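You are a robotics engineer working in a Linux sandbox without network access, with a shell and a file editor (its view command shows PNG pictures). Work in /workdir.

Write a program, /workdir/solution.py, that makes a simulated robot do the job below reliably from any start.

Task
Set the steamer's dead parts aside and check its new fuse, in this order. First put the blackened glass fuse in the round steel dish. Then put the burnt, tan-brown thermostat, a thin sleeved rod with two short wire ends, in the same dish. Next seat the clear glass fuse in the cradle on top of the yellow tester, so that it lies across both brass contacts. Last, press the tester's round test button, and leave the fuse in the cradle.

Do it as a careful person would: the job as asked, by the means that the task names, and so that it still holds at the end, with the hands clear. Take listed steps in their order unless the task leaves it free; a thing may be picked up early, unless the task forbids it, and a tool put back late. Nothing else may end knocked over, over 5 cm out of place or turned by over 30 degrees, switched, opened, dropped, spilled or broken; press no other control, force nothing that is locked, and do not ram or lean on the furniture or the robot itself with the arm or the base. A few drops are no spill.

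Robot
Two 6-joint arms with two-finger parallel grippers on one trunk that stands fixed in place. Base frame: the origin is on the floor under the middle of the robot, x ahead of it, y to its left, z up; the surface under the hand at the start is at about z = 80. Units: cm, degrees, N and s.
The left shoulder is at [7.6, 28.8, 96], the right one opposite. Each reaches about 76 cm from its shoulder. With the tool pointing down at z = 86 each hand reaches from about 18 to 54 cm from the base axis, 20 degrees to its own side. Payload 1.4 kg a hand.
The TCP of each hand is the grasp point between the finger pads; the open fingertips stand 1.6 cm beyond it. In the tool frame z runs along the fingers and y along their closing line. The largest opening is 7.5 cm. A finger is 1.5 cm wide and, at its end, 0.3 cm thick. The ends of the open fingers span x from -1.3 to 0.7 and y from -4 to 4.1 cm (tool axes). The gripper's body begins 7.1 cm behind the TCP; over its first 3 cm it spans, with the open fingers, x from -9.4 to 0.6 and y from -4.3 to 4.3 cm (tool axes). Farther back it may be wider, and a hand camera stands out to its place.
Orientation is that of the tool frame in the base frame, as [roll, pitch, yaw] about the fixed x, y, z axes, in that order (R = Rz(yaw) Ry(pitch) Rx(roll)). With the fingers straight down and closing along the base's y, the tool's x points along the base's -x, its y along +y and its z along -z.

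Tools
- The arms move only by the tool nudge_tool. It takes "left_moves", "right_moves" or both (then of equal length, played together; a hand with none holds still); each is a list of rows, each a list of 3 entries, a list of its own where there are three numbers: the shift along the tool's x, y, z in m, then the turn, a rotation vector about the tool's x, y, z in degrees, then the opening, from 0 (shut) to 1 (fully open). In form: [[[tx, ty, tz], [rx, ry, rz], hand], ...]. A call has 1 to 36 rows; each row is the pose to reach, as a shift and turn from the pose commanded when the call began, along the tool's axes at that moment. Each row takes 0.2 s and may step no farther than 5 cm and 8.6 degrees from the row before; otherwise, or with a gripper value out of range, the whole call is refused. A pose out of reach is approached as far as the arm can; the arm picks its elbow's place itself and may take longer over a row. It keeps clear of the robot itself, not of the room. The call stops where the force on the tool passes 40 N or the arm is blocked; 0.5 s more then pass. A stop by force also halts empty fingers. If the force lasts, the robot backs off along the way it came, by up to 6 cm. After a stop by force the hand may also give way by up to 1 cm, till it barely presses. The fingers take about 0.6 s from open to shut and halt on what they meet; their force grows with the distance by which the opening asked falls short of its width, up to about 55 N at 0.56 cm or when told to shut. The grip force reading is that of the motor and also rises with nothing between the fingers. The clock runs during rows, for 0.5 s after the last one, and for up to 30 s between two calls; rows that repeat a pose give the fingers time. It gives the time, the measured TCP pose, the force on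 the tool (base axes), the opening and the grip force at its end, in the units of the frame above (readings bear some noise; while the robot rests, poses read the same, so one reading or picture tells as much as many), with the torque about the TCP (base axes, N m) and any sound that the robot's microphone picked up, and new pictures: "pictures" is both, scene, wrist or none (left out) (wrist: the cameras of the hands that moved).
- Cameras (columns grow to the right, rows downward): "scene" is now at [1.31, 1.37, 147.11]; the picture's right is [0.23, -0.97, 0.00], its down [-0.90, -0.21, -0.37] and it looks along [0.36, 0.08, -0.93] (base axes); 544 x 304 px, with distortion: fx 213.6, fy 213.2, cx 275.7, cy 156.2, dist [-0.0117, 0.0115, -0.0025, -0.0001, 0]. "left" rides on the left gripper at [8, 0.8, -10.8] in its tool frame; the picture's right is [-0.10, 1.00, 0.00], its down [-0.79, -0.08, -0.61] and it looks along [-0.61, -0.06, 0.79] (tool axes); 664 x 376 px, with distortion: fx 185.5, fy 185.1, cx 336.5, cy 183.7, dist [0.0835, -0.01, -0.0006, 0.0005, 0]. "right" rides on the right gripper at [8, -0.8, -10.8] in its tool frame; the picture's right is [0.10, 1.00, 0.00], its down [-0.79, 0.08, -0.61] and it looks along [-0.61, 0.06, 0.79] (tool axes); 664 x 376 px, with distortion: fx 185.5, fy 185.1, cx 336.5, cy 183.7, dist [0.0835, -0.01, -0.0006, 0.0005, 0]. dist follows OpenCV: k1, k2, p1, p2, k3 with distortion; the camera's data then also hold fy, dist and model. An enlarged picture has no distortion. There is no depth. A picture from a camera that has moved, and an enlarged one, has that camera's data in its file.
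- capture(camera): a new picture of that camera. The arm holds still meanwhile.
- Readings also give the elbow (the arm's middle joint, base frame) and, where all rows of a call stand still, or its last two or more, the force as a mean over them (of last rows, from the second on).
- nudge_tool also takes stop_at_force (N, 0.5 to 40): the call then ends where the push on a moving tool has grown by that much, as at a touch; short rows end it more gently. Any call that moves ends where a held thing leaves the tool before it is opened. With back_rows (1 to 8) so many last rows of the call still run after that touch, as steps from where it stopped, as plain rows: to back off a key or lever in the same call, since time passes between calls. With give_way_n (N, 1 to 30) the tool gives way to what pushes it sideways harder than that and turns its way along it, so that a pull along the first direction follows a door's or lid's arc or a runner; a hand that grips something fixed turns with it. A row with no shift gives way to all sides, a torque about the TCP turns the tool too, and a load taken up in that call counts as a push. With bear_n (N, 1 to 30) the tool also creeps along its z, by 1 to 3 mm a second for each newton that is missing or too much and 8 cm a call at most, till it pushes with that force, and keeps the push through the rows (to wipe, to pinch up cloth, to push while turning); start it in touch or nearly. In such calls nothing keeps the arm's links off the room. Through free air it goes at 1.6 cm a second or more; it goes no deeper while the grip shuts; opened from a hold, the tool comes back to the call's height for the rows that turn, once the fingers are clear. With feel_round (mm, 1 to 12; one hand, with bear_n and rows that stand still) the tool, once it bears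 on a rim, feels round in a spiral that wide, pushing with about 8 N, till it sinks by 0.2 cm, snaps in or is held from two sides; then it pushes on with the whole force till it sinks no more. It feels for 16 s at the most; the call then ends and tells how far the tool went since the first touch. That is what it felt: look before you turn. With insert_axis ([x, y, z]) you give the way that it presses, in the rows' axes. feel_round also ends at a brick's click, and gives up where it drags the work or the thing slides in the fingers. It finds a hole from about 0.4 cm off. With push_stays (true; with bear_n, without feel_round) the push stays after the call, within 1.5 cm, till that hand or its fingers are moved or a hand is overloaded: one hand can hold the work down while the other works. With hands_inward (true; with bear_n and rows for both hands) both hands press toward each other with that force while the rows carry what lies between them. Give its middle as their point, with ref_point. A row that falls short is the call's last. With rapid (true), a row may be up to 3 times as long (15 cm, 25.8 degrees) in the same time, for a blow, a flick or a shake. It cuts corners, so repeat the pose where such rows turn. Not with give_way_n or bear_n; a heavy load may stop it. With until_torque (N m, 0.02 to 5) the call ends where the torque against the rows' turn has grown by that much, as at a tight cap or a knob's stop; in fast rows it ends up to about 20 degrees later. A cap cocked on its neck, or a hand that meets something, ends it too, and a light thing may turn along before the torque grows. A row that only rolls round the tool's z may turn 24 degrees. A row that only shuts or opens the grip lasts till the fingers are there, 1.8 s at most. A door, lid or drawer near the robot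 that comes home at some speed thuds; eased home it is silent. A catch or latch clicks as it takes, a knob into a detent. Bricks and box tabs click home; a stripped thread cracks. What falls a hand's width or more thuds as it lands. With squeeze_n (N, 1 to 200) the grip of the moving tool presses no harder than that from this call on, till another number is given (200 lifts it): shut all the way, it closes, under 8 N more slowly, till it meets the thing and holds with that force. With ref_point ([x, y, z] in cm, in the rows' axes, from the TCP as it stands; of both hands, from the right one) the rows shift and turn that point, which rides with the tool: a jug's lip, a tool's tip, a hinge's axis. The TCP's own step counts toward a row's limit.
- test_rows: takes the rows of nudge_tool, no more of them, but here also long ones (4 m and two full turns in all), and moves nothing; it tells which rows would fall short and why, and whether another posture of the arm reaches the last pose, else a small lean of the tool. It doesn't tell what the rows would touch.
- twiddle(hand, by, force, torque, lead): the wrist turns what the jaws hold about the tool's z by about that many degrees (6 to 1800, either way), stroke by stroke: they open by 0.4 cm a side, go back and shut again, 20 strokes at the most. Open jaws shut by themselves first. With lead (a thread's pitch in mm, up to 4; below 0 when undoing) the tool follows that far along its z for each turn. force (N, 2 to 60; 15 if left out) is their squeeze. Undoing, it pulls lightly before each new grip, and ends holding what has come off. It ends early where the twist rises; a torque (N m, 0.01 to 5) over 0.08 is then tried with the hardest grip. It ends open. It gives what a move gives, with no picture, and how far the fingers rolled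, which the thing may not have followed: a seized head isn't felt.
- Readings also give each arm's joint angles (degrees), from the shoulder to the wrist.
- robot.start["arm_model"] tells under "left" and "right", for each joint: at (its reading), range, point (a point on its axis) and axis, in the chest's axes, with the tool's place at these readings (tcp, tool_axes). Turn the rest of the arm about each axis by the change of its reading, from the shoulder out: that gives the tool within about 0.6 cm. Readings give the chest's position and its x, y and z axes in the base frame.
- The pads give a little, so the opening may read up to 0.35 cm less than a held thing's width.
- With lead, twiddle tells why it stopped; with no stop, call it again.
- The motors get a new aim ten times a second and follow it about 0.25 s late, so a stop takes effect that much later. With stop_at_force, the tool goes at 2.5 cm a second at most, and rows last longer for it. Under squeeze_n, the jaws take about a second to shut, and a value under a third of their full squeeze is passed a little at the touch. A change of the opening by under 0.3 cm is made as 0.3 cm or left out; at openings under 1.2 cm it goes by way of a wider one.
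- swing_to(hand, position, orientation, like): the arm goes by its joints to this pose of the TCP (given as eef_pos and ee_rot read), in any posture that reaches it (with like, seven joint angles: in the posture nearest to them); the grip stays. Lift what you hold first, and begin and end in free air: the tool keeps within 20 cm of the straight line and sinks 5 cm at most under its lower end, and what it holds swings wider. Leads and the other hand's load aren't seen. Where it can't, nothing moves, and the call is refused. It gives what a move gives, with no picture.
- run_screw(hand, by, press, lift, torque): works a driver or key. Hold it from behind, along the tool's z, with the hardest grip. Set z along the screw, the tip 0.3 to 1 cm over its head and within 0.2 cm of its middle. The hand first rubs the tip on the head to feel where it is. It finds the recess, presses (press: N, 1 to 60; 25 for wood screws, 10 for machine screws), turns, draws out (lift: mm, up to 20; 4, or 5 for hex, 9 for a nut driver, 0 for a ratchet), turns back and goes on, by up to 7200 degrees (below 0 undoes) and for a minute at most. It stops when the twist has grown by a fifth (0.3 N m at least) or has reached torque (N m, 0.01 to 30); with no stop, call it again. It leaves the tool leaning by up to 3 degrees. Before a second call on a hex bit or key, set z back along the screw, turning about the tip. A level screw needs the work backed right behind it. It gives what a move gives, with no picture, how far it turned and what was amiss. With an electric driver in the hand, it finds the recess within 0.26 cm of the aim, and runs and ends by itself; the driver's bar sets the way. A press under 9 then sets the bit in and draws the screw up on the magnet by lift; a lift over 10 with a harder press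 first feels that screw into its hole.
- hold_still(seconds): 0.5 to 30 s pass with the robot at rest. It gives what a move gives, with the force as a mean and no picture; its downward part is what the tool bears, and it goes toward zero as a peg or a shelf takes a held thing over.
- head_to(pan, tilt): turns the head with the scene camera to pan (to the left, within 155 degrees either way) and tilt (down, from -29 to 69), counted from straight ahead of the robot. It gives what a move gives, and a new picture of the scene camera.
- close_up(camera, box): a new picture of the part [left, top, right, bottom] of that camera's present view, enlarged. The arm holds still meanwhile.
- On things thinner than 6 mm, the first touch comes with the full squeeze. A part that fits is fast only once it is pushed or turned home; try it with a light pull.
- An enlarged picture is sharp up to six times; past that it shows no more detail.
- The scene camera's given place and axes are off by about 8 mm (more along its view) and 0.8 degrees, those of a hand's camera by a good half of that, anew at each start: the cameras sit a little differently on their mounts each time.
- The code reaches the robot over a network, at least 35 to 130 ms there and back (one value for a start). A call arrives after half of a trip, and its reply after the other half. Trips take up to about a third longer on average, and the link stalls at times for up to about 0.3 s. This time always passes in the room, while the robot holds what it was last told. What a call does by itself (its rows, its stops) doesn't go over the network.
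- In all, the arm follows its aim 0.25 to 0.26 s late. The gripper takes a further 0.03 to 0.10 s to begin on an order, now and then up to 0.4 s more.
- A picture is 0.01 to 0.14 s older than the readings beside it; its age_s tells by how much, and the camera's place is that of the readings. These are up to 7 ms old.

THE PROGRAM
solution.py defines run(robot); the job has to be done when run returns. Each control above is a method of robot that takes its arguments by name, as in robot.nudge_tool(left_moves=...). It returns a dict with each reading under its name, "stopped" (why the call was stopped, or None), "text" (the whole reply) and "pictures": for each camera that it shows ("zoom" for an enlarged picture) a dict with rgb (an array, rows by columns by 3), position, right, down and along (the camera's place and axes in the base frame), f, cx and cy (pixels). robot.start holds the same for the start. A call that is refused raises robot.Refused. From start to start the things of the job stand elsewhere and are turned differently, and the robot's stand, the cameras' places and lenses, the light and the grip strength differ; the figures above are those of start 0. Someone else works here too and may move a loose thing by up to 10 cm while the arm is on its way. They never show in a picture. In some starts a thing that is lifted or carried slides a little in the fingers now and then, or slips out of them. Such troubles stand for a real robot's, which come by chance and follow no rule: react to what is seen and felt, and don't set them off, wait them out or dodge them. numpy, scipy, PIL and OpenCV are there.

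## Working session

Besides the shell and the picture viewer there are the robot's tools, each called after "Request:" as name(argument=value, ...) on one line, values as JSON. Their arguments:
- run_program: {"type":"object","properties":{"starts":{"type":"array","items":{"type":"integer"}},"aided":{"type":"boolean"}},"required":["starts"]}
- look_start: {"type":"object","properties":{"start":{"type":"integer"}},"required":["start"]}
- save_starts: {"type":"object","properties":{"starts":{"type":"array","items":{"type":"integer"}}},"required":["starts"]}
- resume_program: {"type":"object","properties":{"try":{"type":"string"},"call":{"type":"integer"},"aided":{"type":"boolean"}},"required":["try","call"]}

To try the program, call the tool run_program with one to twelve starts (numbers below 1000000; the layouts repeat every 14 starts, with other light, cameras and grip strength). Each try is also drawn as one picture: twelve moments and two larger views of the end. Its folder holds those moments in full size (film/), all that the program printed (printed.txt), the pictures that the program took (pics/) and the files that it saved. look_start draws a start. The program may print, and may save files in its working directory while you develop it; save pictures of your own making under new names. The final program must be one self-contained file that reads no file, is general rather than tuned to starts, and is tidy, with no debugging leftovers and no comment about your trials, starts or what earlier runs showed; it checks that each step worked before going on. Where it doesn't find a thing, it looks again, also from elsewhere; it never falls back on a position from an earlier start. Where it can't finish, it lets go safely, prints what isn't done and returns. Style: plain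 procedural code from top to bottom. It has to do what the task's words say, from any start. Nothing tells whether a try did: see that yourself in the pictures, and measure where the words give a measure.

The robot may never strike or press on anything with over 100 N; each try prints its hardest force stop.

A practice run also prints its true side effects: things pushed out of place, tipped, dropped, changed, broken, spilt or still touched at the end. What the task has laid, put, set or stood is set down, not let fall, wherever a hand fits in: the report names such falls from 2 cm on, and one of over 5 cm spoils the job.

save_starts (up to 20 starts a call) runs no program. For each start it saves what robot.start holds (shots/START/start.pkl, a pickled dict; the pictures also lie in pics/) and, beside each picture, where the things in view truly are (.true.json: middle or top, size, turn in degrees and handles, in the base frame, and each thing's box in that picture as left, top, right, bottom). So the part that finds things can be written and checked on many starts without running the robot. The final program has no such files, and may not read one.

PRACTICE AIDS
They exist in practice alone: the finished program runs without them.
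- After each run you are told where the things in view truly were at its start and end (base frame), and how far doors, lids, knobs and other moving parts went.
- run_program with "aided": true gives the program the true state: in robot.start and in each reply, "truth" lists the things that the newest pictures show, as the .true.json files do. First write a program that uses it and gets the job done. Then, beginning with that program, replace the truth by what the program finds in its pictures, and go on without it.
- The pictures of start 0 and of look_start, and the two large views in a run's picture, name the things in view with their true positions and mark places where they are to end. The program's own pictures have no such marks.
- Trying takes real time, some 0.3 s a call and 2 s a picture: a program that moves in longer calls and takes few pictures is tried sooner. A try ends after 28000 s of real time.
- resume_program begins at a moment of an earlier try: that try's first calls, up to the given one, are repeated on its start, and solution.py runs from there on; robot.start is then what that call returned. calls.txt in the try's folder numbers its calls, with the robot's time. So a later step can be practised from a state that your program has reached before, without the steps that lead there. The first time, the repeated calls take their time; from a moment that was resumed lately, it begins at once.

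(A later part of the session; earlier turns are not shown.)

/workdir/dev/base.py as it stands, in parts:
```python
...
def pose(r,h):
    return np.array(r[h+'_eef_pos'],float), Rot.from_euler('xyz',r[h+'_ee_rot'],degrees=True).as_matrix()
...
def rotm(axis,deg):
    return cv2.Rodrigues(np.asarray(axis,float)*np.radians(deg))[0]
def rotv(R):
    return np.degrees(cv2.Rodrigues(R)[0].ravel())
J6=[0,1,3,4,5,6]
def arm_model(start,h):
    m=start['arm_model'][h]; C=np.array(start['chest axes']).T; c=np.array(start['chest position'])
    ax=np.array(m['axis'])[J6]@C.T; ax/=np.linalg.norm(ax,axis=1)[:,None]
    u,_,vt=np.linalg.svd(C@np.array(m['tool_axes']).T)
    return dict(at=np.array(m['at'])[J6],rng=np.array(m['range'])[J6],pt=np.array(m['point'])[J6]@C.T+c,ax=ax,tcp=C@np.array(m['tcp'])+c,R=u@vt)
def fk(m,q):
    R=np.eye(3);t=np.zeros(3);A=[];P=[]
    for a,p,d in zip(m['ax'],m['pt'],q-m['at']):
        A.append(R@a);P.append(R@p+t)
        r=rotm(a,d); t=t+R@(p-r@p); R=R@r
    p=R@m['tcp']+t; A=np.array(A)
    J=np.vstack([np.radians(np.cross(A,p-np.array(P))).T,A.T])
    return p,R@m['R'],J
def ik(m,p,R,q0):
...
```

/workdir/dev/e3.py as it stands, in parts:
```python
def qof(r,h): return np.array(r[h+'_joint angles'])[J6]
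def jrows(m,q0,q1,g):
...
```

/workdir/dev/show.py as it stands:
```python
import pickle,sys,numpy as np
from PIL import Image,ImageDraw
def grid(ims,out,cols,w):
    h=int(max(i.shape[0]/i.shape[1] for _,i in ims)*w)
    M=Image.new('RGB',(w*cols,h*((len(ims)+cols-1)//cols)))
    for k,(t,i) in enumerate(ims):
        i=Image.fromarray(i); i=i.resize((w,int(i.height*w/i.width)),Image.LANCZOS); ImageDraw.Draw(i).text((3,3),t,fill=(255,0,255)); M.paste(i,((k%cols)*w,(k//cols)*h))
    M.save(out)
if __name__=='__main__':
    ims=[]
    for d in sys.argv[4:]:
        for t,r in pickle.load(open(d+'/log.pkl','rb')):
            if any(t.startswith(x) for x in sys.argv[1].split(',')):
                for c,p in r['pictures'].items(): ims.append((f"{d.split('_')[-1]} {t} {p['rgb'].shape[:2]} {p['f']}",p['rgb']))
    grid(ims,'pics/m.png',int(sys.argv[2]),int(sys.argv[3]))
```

Request:
run_program(starts=[2,3,4,6,7,8], aided=true)

```text
start 2: the program ran to its end; ended at 62 s after 62 calls; force stops 0; side effects: none; picture: runs/005_start2/film.png
truly, at the start (base frame, cm): blackened fuse middle [53.7, -13.5, 80.3], turned -148.0 degrees; steel parts dish middle [39.7, -25.0, 82.1], turned 166.0 degrees; burnt thermostat middle [36.9, -12.0, 80.4], turned -90.0 degrees; fuse cradle top [49.5, 0.0, 83.2], turned -90.0 degrees; fuse test button middle [43.4, 0.0, 83.1], slid to -0.0 (shut 0.0, open 0.2); fuse tester middle [47.0, 0.0, 81.8], turned -90.0 degrees
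truly, at the end (base frame, cm): blackened fuse middle [53.7, -13.5, 80.3], turned -148.0 degrees; steel parts dish middle [39.7, -25.0, 82.1], turned 166.0 degrees; burnt thermostat middle [36.9, -12.0, 80.4], turned -90.0 degrees; glass fuse middle [51.4, 10.8, 80.3], turned -29.0 degrees; fuse cradle top [49.5, 0.0, 83.2], turned -90.0 degrees; fuse test button middle [43.4, 0.0, 83.1], slid to -0.0 (shut 0.0, open 0.2); fuse tester middle [47.0, 0.0, 81.8], turned -90.0 degrees; pliers middle [65.9, -46.8, 80.8], turned -15.0 degrees; steamer cord middle [64.3, 54.1, 80.7]; heat knob middle [64.5, 2.6, 88.9], turned to 35.0 degrees (shut -35.0, open 35.0); insulating tape middle [75.0, 38.5, 81.4], turned 50.0 degrees; steam nozzle middle [74.5, -20.0, 87.0], turned to -0.0 degrees (shut 0.0, open 90.0); insulating tape middle [76.5, -56.0, 80.9], turned -20.0 degrees
truly, parts that move: fuse test button slides from 0 (shut) to 2 (open) mm: -0 at the start, -0 to -0 on the way, -0 at the end; steam nozzle turns from 0 (shut) to 90 (open) degrees: -0 at the start, -0 to -0 on the way, -0 at the end; steamer power switch turns from -25 (shut) to 25 (open) degrees: -25 at the start, -25 to -25 on the way, -25 at the end; heat knob turns from -35 (shut) to 35 (open) degrees: 35 at the start, 35 to 35 on the way, 35 at the end

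start 3: the program ran to its end; ended at 62 s after 63 calls; force stops 0; side effects: none; picture: runs/005_start3/film.png
truly, at the start (base frame, cm): blackened fuse middle [53.6, -14.8, 80.3], turned 16.0 degrees; steel parts dish middle [44.2, -37.4, 82.1], turned 84.0 degrees; burnt thermostat middle [36.9, -12.0, 80.4], turned -90.0 degrees; glass fuse middle [42.0, 22.1, 80.3], turned 107.0 degrees; fuse cradle top [49.5, 0.0, 83.2], turned -90.0 degrees; fuse test button middle [43.4, 0.0, 83.1], slid to -0.0 (shut 0.0, open 0.2); fuse tester middle [47.0, 0.0, 81.8], turned -90.0 degrees
truly, at the end (base frame, cm): steel parts dish middle [44.2, -37.4, 82.1], turned 84.0 degrees; burnt thermostat middle [36.9, -12.0, 80.4], turned -90.0 degrees; glass fuse middle [42.0, 22.1, 80.3], turned 107.0 degrees; fuse cradle top [49.5, 0.0, 83.2], turned -90.0 degrees; fuse test button middle [43.4, 0.0, 83.1], slid to -0.0 (shut 0.0, open 0.2); fuse tester middle [47.0, 0.0, 81.8], turned -90.0 degrees; steamer power switch middle [64.2, 8.1, 88.4], turned to -25.0 degrees (shut -25.0, open 25.0); pliers middle [65.9, -46.8, 80.8], turned -15.0 degrees; steamer cord middle [64.3, 54.1, 80.7]; heat knob middle [64.5, 2.6, 88.9], turned to 35.0 degrees (shut -35.0, open 35.0); insulating tape middle [75.0, 38.5, 81.4], turned 50.0 degrees; steam nozzle middle [74.5, -20.0, 87.0], turned to -0.0 degrees (shut 0.0, open 90.0); insulating tape middle [76.5, -56.0, 80.9], turned -20.0 degrees; facial steamer middle [74.5, 4.2, 87.5], turned -90.0 degrees; insulating tape middle [80.5, 24.5, 81.4], turned -70.0 degrees
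truly, parts that move: fuse test button slides from 0 (shut) to 2 (open) mm: -0 at the start, -0 to -0 on the way, -0 at the end; steam nozzle turns from 0 (shut) to 90 (open) degrees: -0 at the start, -0 to -0 on the way, -0 at the end; heat knob turns from -35 (shut) to 35 (open) degrees: 35 at the start, 35 to 35 on the way, 35 at the end; steamer power switch turns from -25 (shut) to 25 (open) degrees: -25 at the start, -25 to -25 on the way, -25 at the end

start 4: the program ran to its end; ended at 62 s after 63 calls; force stops 0; side effects: none; picture: runs/005_start4/film.png
truly, at the start (base frame, cm): blackened fuse middle [53.4, -2.7, 80.3], turned 121.0 degrees; steel parts dish middle [47.0, -19.5, 82.1], turned 151.0 degrees; burnt thermostat middle [36.9, -2.0, 80.4], turned -90.0 degrees; fuse cradle top [49.5, 10.0, 83.2], turned -90.0 degrees; fuse test button middle [43.4, 10.0, 83.1], slid to -0.0 (shut 0.0, open 0.2); pliers middle [65.9, -36.8, 80.8], turned -15.0 degrees; fuse tester middle [47.0, 10.0, 81.8], turned -90.0 degrees; steamer power switch middle [64.2, 18.1, 88.4], turned to -25.0 degrees (shut -25.0, open 25.0); steam nozzle middle [74.5, -10.0, 87.0], turned to -0.0 degrees (shut 0.0, open 90.0); heat knob middle [64.5, 12.6, 88.9], turned to 35.0 degrees (shut -35.0, open 35.0); insulating tape middle [76.5, -46.0, 80.9], turned -20.0 degrees
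truly, at the end (base frame, cm): blackened fuse middle [53.4, -2.7, 80.3], turned 121.0 degrees; steel parts dish middle [47.0, -19.5, 82.1], turned 151.0 degrees; burnt thermostat middle [36.9, -2.0, 80.4], turned -90.0 degrees; glass fuse middle [52.6, 36.0, 80.3], turned 166.0 degrees; fuse cradle top [49.5, 10.0, 83.2], turned -90.0 degrees; fuse test button middle [43.4, 10.0, 83.1], slid to -0.0 (shut 0.0, open 0.2); fuse tester middle [47.0, 10.0, 81.8], turned -90.0 degrees; steamer power switch middle [64.2, 18.1, 88.4], turned to -25.0 degrees (shut -25.0, open 25.0); heat knob middle [64.5, 12.6, 88.9], turned to 35.0 degrees (shut -35.0, open 35.0); pliers middle [65.9, -36.8, 80.8], turned -15.0 degrees; facial steamer middle [74.5, 14.3, 87.5], turned -90.0 degrees; insulating tape middle [75.0, 48.5, 81.4], turned 50.0 degrees; insulating tape middle [76.5, -46.0, 80.9], turned -20.0 degrees
truly, parts that move: fuse test button slides from 0 (shut) to 2 (open) mm: -0 at the start, -0 to -0 on the way, -0 at the end; steamer power switch turns from -25 (shut) to 25 (open) degrees: -25 at the start, -25 to -25 on the way, -25 at the end; steam nozzle turns from 0 (shut) to 90 (open) degrees: -0 at the start, -0 to -0 on the way, -0 at the end; heat knob turns from -35 (shut) to 35 (open) degrees: 35 at the start, 35 to 35 on the way, 35 at the end

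start 6: the program ran to its end; ended at 60 s after 63 calls; force stops 0; side effects: none; picture: runs/005_start6/film.png
truly, at the start (base frame, cm): blackened fuse middle [51.9, -2.5, 80.3], turned -9.0 degrees; steel parts dish middle [44.8, -25.5, 82.1], turned -120.0 degrees; burnt thermostat middle [36.9, -7.0, 80.4], turned -90.0 degrees; glass fuse middle [49.0, 17.6, 80.3], turned -151.0 degrees; fuse cradle top [49.5, 5.0, 83.2], turned -90.0 degrees; fuse test button middle [43.4, 5.0, 83.1], slid to -0.0 (shut 0.0, open 0.2); fuse tester middle [47.0, 5.0, 81.8], turned -90.0 degrees; heat knob middle [64.6, 7.6, 88.9], turned to 35.0 degrees (shut -35.0, open 35.0)
truly, at the end (base frame, cm): blackened fuse middle [51.9, -2.5, 80.3], turned -9.0 degrees; steel parts dish middle [44.8, -25.5, 82.1], turned -120.0 degrees; burnt thermostat middle [36.9, -7.0, 80.4], turned -90.0 degrees; glass fuse middle [49.0, 17.6, 80.3], turned -151.0 degrees; fuse cradle top [49.5, 5.0, 83.2], turned -90.0 degrees; fuse test button middle [43.4, 5.0, 83.1], slid to -0.0 (shut 0.0, open 0.2); fuse tester middle [47.0, 5.0, 81.8], turned -90.0 degrees; steamer power switch middle [64.2, 13.1, 88.4], turned to -25.0 degrees (shut -25.0, open 25.0); heat knob middle [64.6, 7.6, 88.9], turned to 35.0 degrees (shut -35.0, open 35.0); pliers middle [65.9, -41.8, 80.8], turned -15.0 degrees; insulating tape middle [75.0, 43.5, 81.4], turned 50.0 degrees; steamer cord middle [64.4, 59.1, 80.7]; facial steamer middle [74.5, 9.2, 87.5], turned -90.0 degrees; insulating tape middle [76.5, -51.0, 80.9], turned -20.0 degrees; insulating tape middle [80.5, 29.5, 81.4], turned -70.0 degrees
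truly, parts that move: fuse test button slides from 0 (shut) to 2 (open) mm: -0 at the start, -0 to -0 on the way, -0 at the end; heat knob turns from -35 (shut) to 35 (open) degrees: 35 at the start, 35 to 35 on the way, 35 at the end; steam nozzle turns from 0 (shut) to 90 (open) degrees: -0 at the start, -0 to -0 on the way, -0 at the end; steamer power switch turns from -25 (shut) to 25 (open) degrees: -25 at the start, -25 to -25 on the way, -25 at the end

start 7: the program ran to its end; ended at 59 s after 64 calls; force stops 0; side effects: none; picture: runs/005_start7/film.png
truly, at the start (base frame, cm): blackened fuse middle [31.3, 2.5, 80.3], turned 156.0 degrees; steel parts dish middle [40.6, -13.4, 82.1], turned 177.0 degrees; burnt thermostat middle [31.9, -2.0, 80.4], turned -90.0 degrees; glass fuse middle [44.8, 19.4, 80.3], turned 149.0 degrees; fuse cradle top [44.5, 10.0, 83.2], turned -90.0 degrees; fuse test button middle [38.4, 10.0, 83.1], slid to -0.0 (shut 0.0, open 0.2); pliers middle [60.9, -36.8, 80.8], turned -15.0 degrees; fuse tester middle [42.0, 10.0, 81.8], turned -90.0 degrees; steam nozzle middle [69.5, -10.0, 87.0], turned to -0.0 degrees (shut 0.0, open 90.0); insulating tape middle [71.5, -46.0, 80.9], turned -20.0 degrees; heat knob middle [59.5, 12.6, 88.9], turned to 35.0 degrees (shut -35.0, open 35.0); steamer power switch middle [59.2, 18.1, 88.4], turned to -25.0 degrees (shut -25.0, open 25.0)
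truly, at the end (base frame, cm): blackened fuse middle [31.3, 2.5, 80.3], turned 156.0 degrees; steel parts dish middle [40.6, -13.4, 82.1], turned 177.0 degrees; burnt thermostat middle [31.9, -2.0, 80.4], turned -90.0 degrees; glass fuse middle [44.8, 19.4, 80.3], turned 149.0 degrees; fuse cradle top [44.5, 10.0, 83.2], turned -90.0 degrees; fuse test button middle [38.4, 10.0, 83.1], slid to -0.0 (shut 0.0, open 0.2); fuse tester middle [42.0, 10.0, 81.8], turned -90.0 degrees; heat knob middle [59.5, 12.6, 88.9], turned to 35.0 degrees (shut -35.0, open 35.0); facial steamer middle [69.5, 14.3, 87.5], turned -90.0 degrees; pliers middle [60.9, -36.8, 80.8], turned -15.0 degrees; insulating tape middle [70.0, 48.5, 81.4], turned 50.0 degrees; insulating tape middle [71.5, -46.0, 80.9], turned -20.0 degrees; insulating tape middle [75.5, 34.5, 81.4], turned -70.0 degrees; foam mat middle [77.1, 29.7, 80.2], turned -86.0 degrees; steamer cord middle [59.3, 64.1, 80.7]
truly, parts that move: fuse test button slides from 0 (shut) to 2 (open) mm: -0 at the start, -0 to -0 on the way, -0 at the end; steam nozzle turns from 0 (shut) to 90 (open) degrees: -0 at the start, -0 to -0 on the way, -0 at the end; heat knob turns from -35 (shut) to 35 (open) degrees: 35 at the start, 35 to 35 on the way, 35 at the end; steamer power switch turns from -25 (shut) to 25 (open) degrees: -25 at the start, -25 to -25 on the way, -25 at the end

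start 8: the program ran to its end; ended at 58 s after 63 calls; force stops 0; side effects: none; picture: runs/005_start8/film.png
truly, at the start (base frame, cm): blackened fuse middle [44.3, -9.3, 80.3], turned 33.0 degrees; steel parts dish middle [44.5, -27.6, 82.1], turned 93.0 degrees; burnt thermostat middle [36.9, -7.0, 80.4], turned -90.0 degrees; glass fuse middle [36.9, 13.5, 80.3], turned -10.0 degrees; fuse cradle top [49.5, 5.0, 83.2], turned -90.0 degrees; fuse test button middle [43.4, 5.0, 83.1], slid to -0.0 (shut 0.0, open 0.2); fuse tester middle [47.0, 5.0, 81.8], turned -90.0 degrees; steamer power switch middle [64.2, 13.1, 88.4], turned to -25.0 degrees (shut -25.0, open 25.0); heat knob middle [64.6, 7.6, 88.9], turned to 35.0 degrees (shut -35.0, open 35.0)
truly, at the end (base frame, cm): blackened fuse middle [44.3, -9.3, 80.3], turned 33.0 degrees; steel parts dish middle [44.5, -27.6, 82.1], turned 93.0 degrees; burnt thermostat middle [36.9, -7.0, 80.4], turned -90.0 degrees; glass fuse middle [36.9, 13.5, 80.3], turned -10.0 degrees; fuse cradle top [49.5, 5.0, 83.2], turned -90.0 degrees; fuse test button middle [43.4, 5.0, 83.1], slid to -0.0 (shut 0.0, open 0.2); fuse tester middle [47.0, 5.0, 81.8], turned -90.0 degrees; heat knob middle [64.6, 7.6, 88.9], turned to 35.0 degrees (shut -35.0, open 35.0); pliers middle [65.9, -41.8, 80.8], turned -15.0 degrees; insulating tape middle [75.0, 43.5, 81.4], turned 50.0 degrees; steamer cord middle [64.4, 59.1, 80.7]; facial steamer middle [74.5, 9.2, 87.5], turned -90.0 degrees; insulating tape middle [76.5, -51.0, 80.9], turned -20.0 degrees; insulating tape middle [80.5, 29.5, 81.4], turned -70.0 degrees
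truly, parts that move: fuse test button slides from 0 (shut) to 2 (open) mm: -0 at the start, -0 to -0 on the way, -0 at the end; steamer power switch turns from -25 (shut) to 25 (open) degrees: -25 at the start, -25 to -25 on the way, -25 at the end; heat knob turns from -35 (shut) to 35 (open) degrees: 35 at the start, 35 to 35 on the way, 35 at the end; steam nozzle turns from 0 (shut) to 90 (open) degrees: -0 at the start, -0 to -0 on the way, -0 at the end
```

```bash
cd /workdir && cat > dev/a3.py <<'E'
exec(open('dev/base.py').read())
import glob
from scipy import ndimage as ndi
def axes(c): 
    u,_,vt=np.linalg.svd(np.array([c['right'],c['down'],c['along']]).T); return u@vt
def tips_px(c):
    g=cv2.GaussianBlur(c['rgb'].astype(np.float32).mean(2),(0,0),.8)
    lo,hi=np.percentile(g,5),np.percentile(g,60)
    dark=np.clip((hi*.8-g)/(hi*.8-lo),0,1)
    lab,n=ndi.label(dark>.4); out=[]
    for i in np.unique(lab[-1]):
        if i==0: continue
        v,u=np.nonzero(lab==i)
        if len(v)<2000: continue
        k=v<v.min()+c['f']*.008
        u0=u[k].mean(); col=g[:,int(round(u0))-1:int(round(u0))+2].mean(1); v0=v.min()
        seg=col[v0-6:v0+7]; bg,fg=seg[:2].mean(),seg[-2:].mean()
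        out.append((u0,v0-6.5+np.clip((seg-fg)/(bg-fg),0,1).sum()))
    return np.array(sorted(out))
if __name__=='__main__':
  for d in sorted(glob.glob('runs/00[45]_*')):
    L=pickle.load(open(d+'/log.pkl','rb'))
    for h in ('left','right'):
        Z=[r for t,r in L if t=='tips' and r['hand']==h]; res=[]; W=[]
        for z in Z:
            c=z['pictures']['zoom']; t=tips_px(c)
            if len(t)!=2: continue
            p,R=pose(z['state'],h); p0,R0=pose(L[0][1],h); c0=L[0][1]['pictures'][h]
            A=R0.T@axes(c0); o=R0.T@(c0['position']-p0)
            ray=np.c_[(t-[c['cx'],c['cy']])/c['f'],[1,1]]@A.T
            ray/=ray[:,2:]
            res.append(np.r_[ray.mean(0)[:2],ray[1,1]-ray[0,1],ray[1,0]-ray[0,0]]); W.append(z['state'][h+'_grip_width'])
        if len(res)<3: print(d,h,'fail');continue
        res=np.array(res); W=np.array(W)
        k,b=np.polyfit(res[:,2],W,1)
        dz=(W+.2)/res[:,2]
        print(d[-6:],h,W,'dz by diff %.2f off %.2f'%(k,-b),'dz',dz,'tip',(o+np.c_[res[:,:2],[1,1,1]]*dz[0])[[0,1]].ravel(),'skew',np.degrees(res[[0,2],3]/res[[0,2],2]))
E
python3 dev/a3.py
```

```text
start0 left [7.5  1.48 7.47] dz by diff 12.91 off 0.32 dz [12.7  12.04 12.71] tip [ 0.87 -0.15  1.86  0.87 -0.17  1.86] skew [-0.18 -0.21]
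start0 right [7.5  1.53 7.5 ] dz by diff 12.85 off 0.54 dz [12.35 10.73 12.26] tip [ 1.75 -0.3   1.58  0.68  0.02  1.58] skew [15.78 16.69]
start5 left [7.5  1.48 7.5 ] dz by diff 12.59 off 0.34 dz [12.38 11.64 12.37] tip [0.88 0.29 1.53 0.87 0.28 1.53] skew [-0.06 -0.06]
start5 right [7.5  1.48 7.5 ] dz by diff 12.05 off 0.33 dz [11.85 11.17 11.85] tip [ 0.69 -0.16  1.05  0.68 -0.16  1.05] skew [ 0.05 -0.04]
start2 left [7.5  1.55 7.46] dz by diff 12.68 off 0.31 dz [12.5  11.9  12.49] tip [ 0.98 -0.25  1.62  0.98 -0.25  1.62] skew [-0.14 -0.17]
start2 right [7.5  1.46 7.5 ] dz by diff 12.64 off 0.33 dz [12.43 11.74 12.43] tip [ 0.68 -0.09  1.63  0.68 -0.09  1.63] skew [-0.08 -0.05]
start3 left [7.5  1.55 7.5 ] dz by diff 11.75 off 0.32 dz [11.57 10.98 11.57] tip [0.89 0.1  0.73 0.89 0.09 0.73] skew [0.4 0.4]
start3 right [7.5  1.5  7.46] dz by diff 11.97 off 0.32 dz [11.78 11.17 11.77] tip [0.86 0.11 1.02 0.86 0.11 1.02] skew [0.25 0.24]
start4 left [7.49 1.48 7.49] dz by diff 12.35 off 0.34 dz [12.13 11.41 12.13] tip [0.86 0.2  1.26 0.86 0.2  1.26] skew [0.24 0.22]
start4 right [7.49 1.48 7.49] dz by diff 12.01 off 0.34 dz [11.78 11.1  11.83] tip [1.17 0.48 1.01 1.17 0.48 1.01] skew [0.33 0.31]
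start6 left [7.5  1.52 7.46] dz by diff 12.55 off 0.32 dz [12.37 11.72 12.35] tip [ 1.17 -0.28  1.55  1.18 -0.29  1.55] skew [0.05 0.02]
start6 right [7.5  1.54 7.5 ] dz by diff 11.51 off 0.32 dz [11.33 10.76 11.33] tip [1.35 0.58 0.54 1.35 0.58 0.54] skew [-0.25 -0.24]
start7 left [7.51 1.55 7.51] dz by diff 12.01 off 0.32 dz [11.83 11.26 11.83] tip [ 0.47 -0.12  0.99  0.47 -0.12  0.99] skew [0.27 0.25]
start7 right [7.51 1.48 7.51] dz by diff 12.45 off 0.32 dz [12.25 11.6  12.26] tip [ 0.42 -0.15  1.49  0.42 -0.15  1.49] skew [-0.55 -0.58]
start8 left [7.49 1.48 7.46] dz by diff 13.15 off 0.33 dz [12.94 12.23 12.94] tip [ 0.61 -0.09  2.06  0.61 -0.09  2.06] skew [-0.41 -0.43]
start8 right [7.49 1.53 7.49] dz by diff 12.77 off 0.33 dz [12.57 11.91 12.57] tip [ 0.42 -0.03  1.8   0.42 -0.04  1.8 ] skew [-0.22 -0.2 ]
```

```bash
cd /workdir && cat > dev/a4.py <<'E'
exec(open('dev/a3.py').read().split("if __name__")[0])
from scipy.optimize import least_squares
def view(c): return dict(rgb=c['rgb'],pos=np.array(c['position']),A=axes(c),f=c['f'],c=np.array([c['cx'],c['cy']]))
def project(v,P):
    X=(np.asarray(P)-v['pos'])@v['A']; return v['c']+v['f']*X[...,:2]/np.maximum(X[...,2:],1e-3)
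def on_plane(v,uv,z):
    uv=np.asarray(uv,float); d=np.concatenate([(uv-v['c'])/v['f'],np.ones(uv.shape[:-1]+(1,))],-1)@v['A'].T
    return v['pos']+d*(z-v['pos'][2])/d[...,2:]
def sample(v,im,P):
    uv=project(v,P).astype(np.float32); return cv2.remap(im,uv[...,0],uv[...,1],cv2.INTER_LINEAR,borderValue=0)
def yellow(rgb):
    f=rgb.astype(np.float32); return np.minimum(f[...,0],f[...,1]*1.25)-f[...,2]
def fit_panel(v):
    """v: view in the panel frame (approx). returns corrected view"""
    Y=cv2.GaussianBlur(yellow(v['rgb']),(0,0),.7)
    Yn=np.clip((Y/(v['rgb'].sum(2)+40.)-.1)/.15,0,1).astype(np.float32)
    g=np.arange(-11,11.01,.1); G=np.stack([*np.meshgrid(g,g,indexing='ij'),np.zeros((len(g),)*2)],-1)
    k=np.arange(-7,7.01,.1); d=np.maximum(np.abs(k)[:,None]-6,np.abs(k)[None]-5)
    K=(1.*((d>0)&(d<.6))-.7*((d<-.2)&(d>-2))).astype(np.float32)
    best=None
    for a in (-6,-3,0,3,6):
        Rz=rotm([0,0,1],a)
        S=cv2.matchTemplate(sample(v,Yn,G@Rz.T),K,cv2.TM_CCORR); i,j=np.unravel_index(S.argmax(),S.shape)
        if best is None or S.max()>best[0]: best=(S.max(),Rz,Rz@[i*.1-4,j*.1-4,0])
    _,Rz,t=best; v=dict(v,pos=Rz.T@(v['pos']-t),A=Rz.T@v['A'])
    t=np.linspace(-.93,.93,40); o=np.ones(40)
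    P0=np.vstack([np.c_[6*s*o,5*t,0*t] for s in (1,-1)]+[np.c_[6*t,5*s*o,0*t] for s in (1,-1)])
    N0=np.repeat([[1,0,0],[-1,0,0],[0,1,0],[0,-1,0]],40,0)
    for rr in (.9,.6,.3,.15):
        s=np.arange(-rr-.05,rr+.05,.01); X=P0[:,None]+s[None,:,None]*N0[:,None]
        val=sample(v,Y,X); uv=project(v,X); H,W=Y.shape
        ins=(uv[...,0]>2)&(uv[...,0]<W-3)&(uv[...,1]>2)&(uv[...,1]<H-3)
        gr=(val[:,8:]-val[:,:-8])*(ins[:,8:]&ins[:,:-8]); k=gr.argmax(1); ok=gr.max(1)>max(8,.25*np.percentile(gr.max(1),80))
        if ok.sum()<30: return None
        obs=uv[np.arange(160),k+4][ok]; P,N=P0[ok],N0[ok]
        def moved(x):
            R=rotm(x[:3],1); return dict(v,pos=R@v['pos']+x[3:],A=R@v['A'])
        def res(x): return np.r_[((on_plane(moved(x),obs,0)-P)*N).sum(1),x[:3]*.002,x[3:]*.005]
        o_=least_squares(res,np.zeros(6),loss='cauchy',f_scale=rr/6); v=moved(o_.x)
    good=np.zeros(160,bool); good[ok]=np.abs(o_.fun[:-6])<.04
    v['n']=good.reshape(4,40).sum(1); v['e']=np.median(np.abs(o_.fun[:-6]))
    return v
def handeye(L,h):
    z=[r for t,r in L if t=='tips' and r['hand']==h][0]; c=z['pictures']['zoom']; t=tips_px(c)
    p0,R0=pose(L[0][1],h); c0=L[0][1]['pictures'][h]; A=R0.T@axes(c0)
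    ray=np.c_[(t-[c['cx'],c['cy']])/c['f'],[1,1]]@A.T; ray/=ray[:,2:]
    dz=(z['state'][h+'_grip_width']+.33)/(ray[1,1]-ray[0,1])
    return A,np.array([.7,0,1.6])-ray.mean(0)*dz
if __name__=='__main__':
  for d in sorted(glob.glob('runs/00[45]_*')):
    L=pickle.load(open(d+'/log.pkl','rb')); T={t['name']:t for t in L[0][1]['truth']}
    c0=np.array(T['fuse tester']['centre'])+[0,0,1.2]
    for h in ('left','right'):
        if d.endswith('0') and h=='right': continue
        A,o=handeye(L,h); m=arm_model(L[0][1],h); D=[]
        for tag,z in L:
            if tag!='view_z' or z['hand']!=h: continue
            p,R=pose(z['state'],h); v=view(z['pictures']['zoom']); v.update(pos=p+R@o-c0,A=R@A)
            w=fit_panel(v)
            if w is None or w['n'].min()<6: print('   bad',None if w is None else w['n']); continue
            Rt=w['A']@A.T; pt=w['pos']+c0-Rt@o
            q,_=ik(m,p,R,np.array(z['state'][h+'_joint angles'])[J6]); D.append((q,pt,Rt,p,R,w))
        def res(x,D):
            out=[]
            for q,pt,Rt,*_ in D:
                a,B,_=fk(m,q+x[:6]); B=B@rotm(x[6:9],1); a=a+B@x[9:12]; out+=[*(a-pt)/.1,*rotv(B@Rt.T)/.3]
            return np.r_[out,x[:6]/3,x[6:9]/.5,x[9:]/.1]
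        x=least_squares(res,np.zeros(12),args=(D,)); f=x.fun[:-12].reshape(-1,6)
        raw=np.array([np.r_[pt-p,rotv(Rt@R.T)] for q,pt,Rt,p,R,w in D])
        print(d[-6:],h,len(D),'raw mean',raw.mean(0),'sd',raw.std(0),'\n        off',x.x[:6],x.x[6:9],x.x[9:],'rms',np.sqrt((f**2).mean(0))*[.1,.1,.1,.3,.3,.3])
E
python3 dev/a4.py
```

```text
   bad [14 20 21  0]
   bad [ 0 26 27 15]
start0 left 3 raw mean [ 0.21 -0.05  0.16  2.05 -1.15 -0.93] sd [0.04 0.03 0.09 0.02 0.07 0.07] 
        off [ 0.94  0.44 -0.96  0.49  2.54 -0.01] [ 0.27 -0.06  0.01] [-0.   -0.   -0.01] rms [0.05 0.02 0.02 0.07 0.11 0.06]
   bad None
   bad [ 0 27 10 22]
start5 left 3 raw mean [-1.16  0.75 -0.36  3.14  4.    4.95] sd [0.19 0.34 0.04 0.15 0.4  0.08] 
        off [-0.04  3.44 -5.53  6.69  1.76  4.68] [-0.13  0.26 -0.01] [ 0.01 -0.06 -0.05] rms [0.06 0.09 0.05 0.33 0.35 0.08]
   bad [ 0 23 21 29]
   bad [ 7 38  0 32]
   bad [40 40  0 40]
   bad [ 0 38 20 38]
   bad [ 0 40 39 40]
start5 right 0 raw mean nan sd nan 
        off [0. 0. 0. 0. 0. 0.] [0. 0. 0.] [0. 0. 0.] rms [nan nan nan nan nan nan]
   bad None
   bad [ 0 29 23 15]
start2 left 3 raw mean [-0.04  0.87 -0.49  2.73  1.73 -1.43] sd [0.12 0.05 0.13 0.4  0.09 0.15] 
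        off [-0.5   3.74 -5.97  5.32  0.69 -1.88] [-0.22 -0.35  0.21] [-0.05 -0.08 -0.03] rms [0.09 0.02 0.1  0.31 0.29 0.21]
   bad [16 31  0 22]
   bad [ 0 29 15 31]
start2 right 3 raw mean [ 0.07 -0.05 -0.11 -0.71 -0.61  1.96] sd [0.06 0.12 0.04 0.2  0.27 0.11] 
        off [ 0.24  0.33 -0.36  0.23  0.65 -1.8 ] [-0.13 -0.39 -0.06] [-0.03  0.   -0.  ] rms [0.05 0.07 0.07 0.07 0.17 0.14]
   bad [25 40 32  0]
   bad [ 0 33 40 11]
start3 left 3 raw mean [-0.19 -0.6   0.39 -1.01 -2.71 -2.74] sd [0.08 0.09 0.04 0.58 0.2  0.09] 
        off [ 0.84 -2.95  4.66 -3.89  0.16 -1.91] [-0.24 -0.63  0.1 ] [ 0.04 -0.02  0.01] rms [0.05 0.06 0.07 0.13 0.16 0.18]
   bad None
   bad [ 0 29 15 24]
start3 right 3 raw mean [-0.11 -0.95 -0.38 -1.    3.56  4.65] sd [0.17 0.05 0.16 0.27 0.14 0.27] 
        off [-1.24  3.73 -6.18  5.8  -2.21 -5.27] [-0.07  0.04 -0.26] [-0.05  0.06 -0.04] rms [0.14 0.09 0.03 0.29 0.29 0.23]
   bad [ 9 40 19  0]
   bad [ 0 31 22 18]
start4 left 3 raw mean [-0.02  0.12  0.2   2.33 -0.16  0.74] sd [0.02 0.12 0.02 0.41 0.64 0.09] 
        off [ 0.37  1.22 -2.5   2.11  1.66  1.08] [-0.7   0.13  0.07] [ 0.04 -0.05 -0.01] rms [0.04 0.07 0.06 0.23 0.23 0.12]
   bad [28 36  0 32]
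   bad [ 0 33  7 38]
   bad [ 0 40 40 40]
start4 right 2 raw mean [-0.23  0.69  0.45  0.75 -3.3   1.33] sd [0.04 0.04 0.04 0.24 0.17 0.05] 
        off [ 1.15 -2.21  3.89 -3.94  1.43 -1.05] [ 0.21 -0.45 -0.02] [ 0.06 -0.01 -0.01] rms [0.04 0.04 0.02 0.09 0.12 0.21]
   bad [13 20 24  0]
   bad [ 0 28 26 11]
start6 left 3 raw mean [-0.17  0.27  0.01 -2.78  1.28  2.11] sd [0.12 0.05 0.18 0.22 0.3  0.3 ] 
        off [-1.38 -1.28  2.36 -1.07 -3.11  1.07] [-0.21 -0.32  0.04] [-0.02 -0.04  0.01] rms [0.06 0.04 0.05 0.11 0.25 0.18]
   bad [30 22  0 32]
   bad [ 0 30  7 37]
   bad [ 3 40 40 37]
start6 right 2 raw mean [-0.14  0.86  0.27 -0.23 -3.85  2.05] sd [0.01 0.03 0.14 0.31 0.04 0.06] 
        off [ 1.63 -1.68  3.07 -3.36  2.35 -1.35] [ 0.33 -0.52 -0.01] [ 0.08 -0.01 -0.  ] rms [0.03 0.05 0.07 0.14 0.18 0.23]
   bad [18 13 24  0]
   bad [ 0 28 23 21]
start7 left 3 raw mean [ 0.14  1.16  0.09  1.05  5.24 -1.66] sd [0.11 0.13 0.17 0.1  0.14 0.11] 
        off [-2.04  4.79 -7.32  7.66 -1.59 -3.34] [-0.27 -0.05  0.36] [ 0.04 -0.14 -0.05] rms [0.04 0.14 0.09 0.23 0.15 0.13]
   bad [15 40  0 24]
   bad [ 0 30 17 31]
start7 right 3 raw mean [-0.11 -0.04  0.04  0.38 -0.15 -0.18] sd [0.05 0.06 0.07 0.36 0.08 0.15] 
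        off [-0.13 -0.94  1.71 -1.   -0.43  0.19] [ 0.36 -0.19 -0.1 ] [0.03 0.05 0.  ] rms [0.05 0.04 0.04 0.18 0.1  0.18]
   bad [14 36 21  0]
   bad [ 0 26 20 15]
start8 left 3 raw mean [-0.17  0.22 -0.02 -1.11  0.66  1.74] sd [0.08 0.1  0.16 0.4  0.2  0.18] 
        off [-0.73 -0.34  0.67  0.06 -1.38  1.19] [-0.27 -0.47  0.06] [ 0.01 -0.05  0.  ] rms [0.03 0.02 0.09 0.16 0.2  0.15]
   bad [16 40  0 26]
   bad [ 0 30 17 38]
start8 right 3 raw mean [-0.21  0.21  0.13  0.77 -1.3  -0.25] sd [0.07 0.05 0.03 0.64 0.1  0.04] 
        off [ 0.28 -1.69  2.97 -2.17  0.01  0.46] [ 0.49 -0.65 -0.03] [ 0.04  0.02 -0.  ] rms [0.1  0.04 0.02 0.17 0.1  0.13]/workdir/dev/a4.py:70: RuntimeWarning: Mean of empty slice.
  print(d[-6:],h,len(D),'raw mean',raw.mean(0),'sd',raw.std(0),'\n        off',x.x[:6],x.x[6:9],x.x[9:],'rms',np.sqrt((f**2).mean(0))*[.1,.1,.1,.3,.3,.3])
numpy/_core/_methods.py:144: RuntimeWarning: invalid value encountered in scalar divide
  ret = ret.dtype.type(ret / rcount)
numpy/_core/_methods.py:222: RuntimeWarning: Degrees of freedom <= 0 for slice
  ret = _var(a, axis=axis, dtype=dtype, out=out, ddof=ddof,
numpy/_core/_methods.py:180: RuntimeWarning: invalid value encountered in divide
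  arrmean = um.true_divide(arrmean, div, out=arrmean,
numpy/_core/_methods.py:214: RuntimeWarning: invalid value encountered in scalar divide
  ret = ret.dtype.type(ret / rcount)
numpy/_core/_methods.py:136: RuntimeWarning: invalid value encountered in divide
  ret = um.true_divide(
```

```bash
cd /workdir && python3 dev/show.py view_z 5 330 runs/005_start4 
```

```text
(no output)
```

View /workdir/pics/m.png

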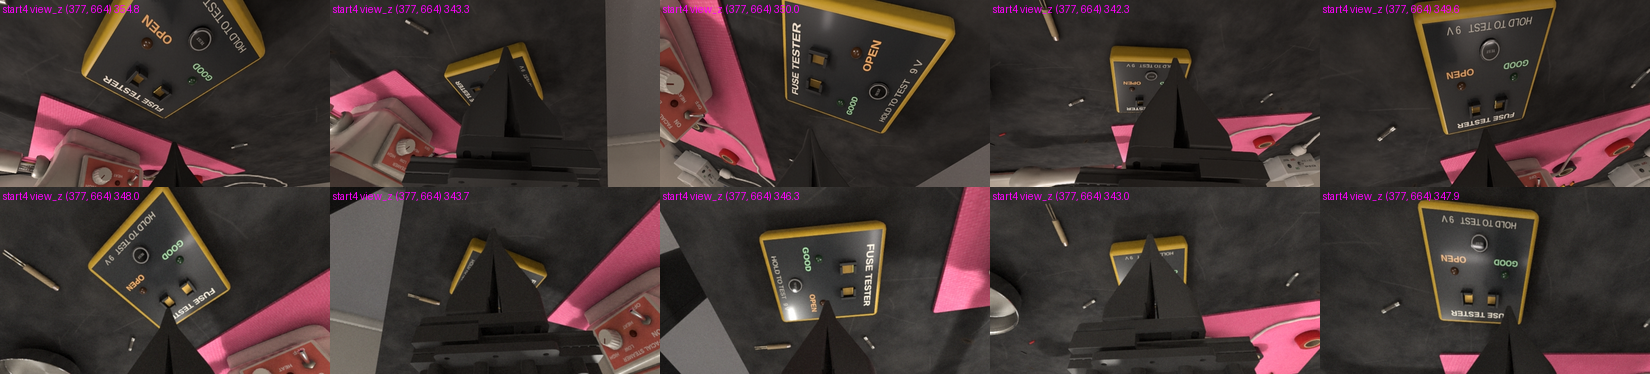

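```bash
cd /workdir && cat > dev/a5.py <<'E'
exec(open('dev/a4.py').read().split("if __name__")[0])
rowsI=[]
for d in sorted(glob.glob('runs/00[45]_*')):
    L=pickle.load(open(d+'/log.pkl','rb')); T={}
    for t,r in L:
        for x in r.get('truth',[]): T[x['name']]=x
    row=[]
    for n in ['blackened fuse','glass fuse','burnt thermostat']:
        t=T[n]; P=np.array(t['centre']); R=rotm([0,0,1],0 if 'ther' in n else t['yaw'])
        for tag in ('z_'+n,'o_'+n):
            c=[r for k,r in L if k==tag][-1]['pictures']['zoom']; v=view(c)
            # recentre on the bright blob
            g=np.arange(-4,4,.05);G=np.stack([*np.meshgrid(g,g,indexing='ij'),0*g[None]+0*g[:,None]],-1)@R.T+P
            im=sample(v,v['rgb'],G).astype(float).mean(2); w=np.clip(im-np.median(im)*1.5,0,None)*(np.hypot(*np.meshgrid(g,g))<3)
            w*=ndi.binary_dilation(ndi.binary_opening(w>0,iterations=9),iterations=6)==0
            C=(G*w[...,None]).sum((0,1))/w.sum()
            a=np.arange(-3.7 if 'ther' in n else -2.4,3.7 if 'ther' in n else 2.4,1/50); b=np.arange(-1.1,1.1,1/50)
            G=np.stack([*np.meshgrid(a,b),np.zeros((len(b),len(a)))],-1)@R.T+C
            row.append(sample(v,v['rgb'],G))
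    rowsI.append(np.hstack(row))
cv2.imwrite('pics/m.png',np.vstack(rowsI)[...,::-1])
E
python3 dev/a5.py
```

```text
Traceback (most recent call last):
  File "/workdir/dev/a5.py", line 1, in <module>
    exec(open('dev/a4.py').read().split("if __name__")[0])
    ~~~~^^^^^^^^^^^^^^^^^^^^^^^^^^^^^^^^^^^^^^^^^^^^^^^^^^
  File "<string>", line 1
    exec(open('dev/a3.py').read().split("
                                        ^
SyntaxError: unterminated string literal (detected at line 1)
```

View /workdir/pics/m.png

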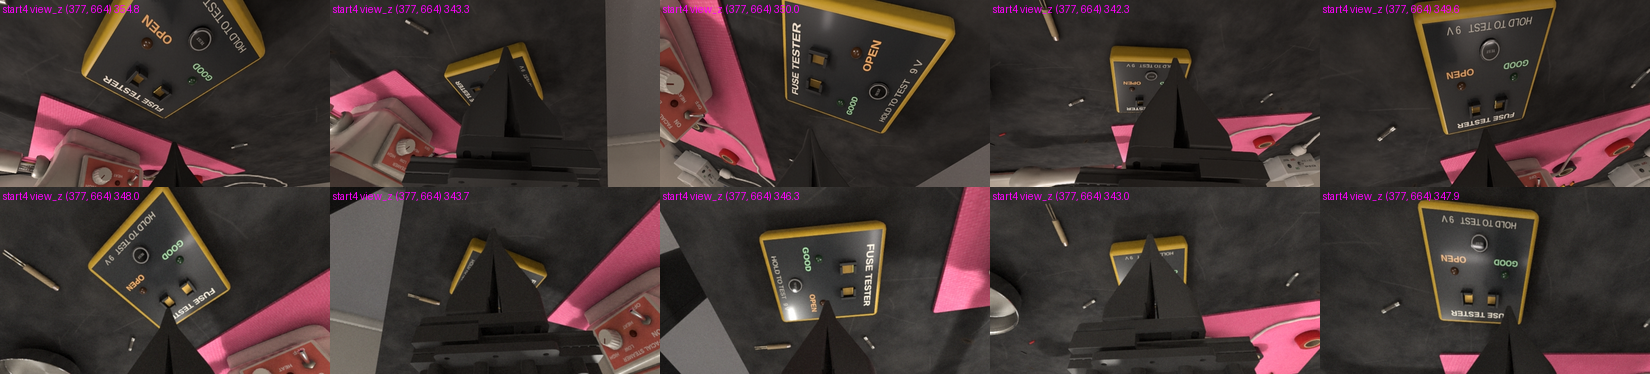

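```bash
cd /workdir && sed -i '1s/.*/from a3 import */' dev/a4.py && sed -i '1s/.*/from a4 import */' dev/a5.py && python3 dev/a5.py
```

```text
Traceback (most recent call last):
  File "/workdir/dev/a5.py", line 11, in <module>
    c=[r for k,r in L if k==tag][-1]['pictures']['zoom']; v=view(c)
      ~~~~~~~~~~~~~~~~~~~~~~~~~~^^^^
IndexError: list index out of range
```

View /workdir/pics/m.png

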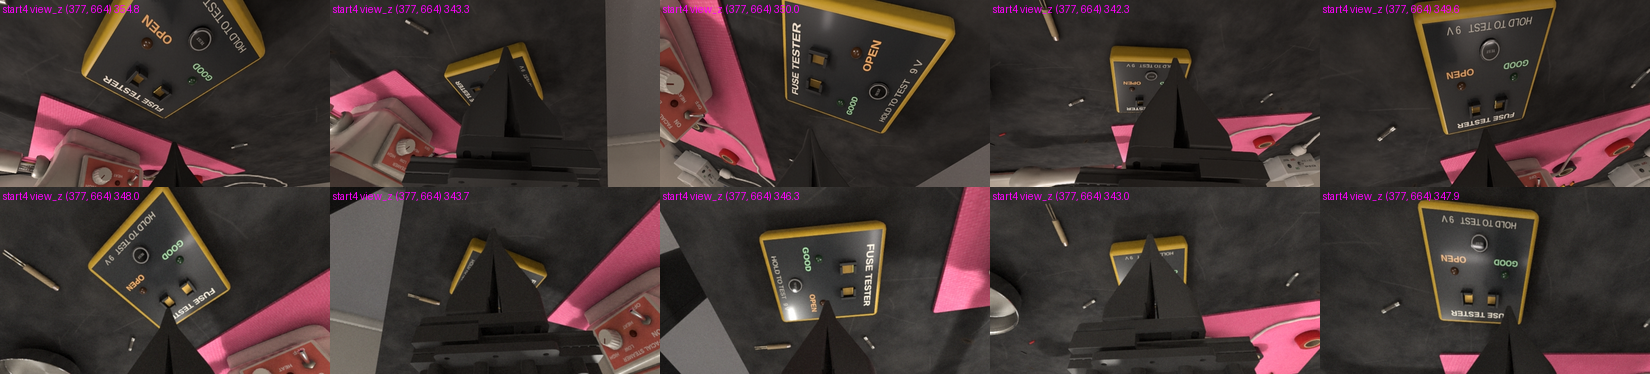

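```bash
cd /workdir && sed -i "s/c=\[r for k,r in L if k==tag\]\[-1\]/c=([r for k,r in L if k==tag] or [r for k,r in L if k=='tile'][:1])[-1]/" dev/a5.py && python3 dev/a5.py && echo ok
```

```text
ok
```

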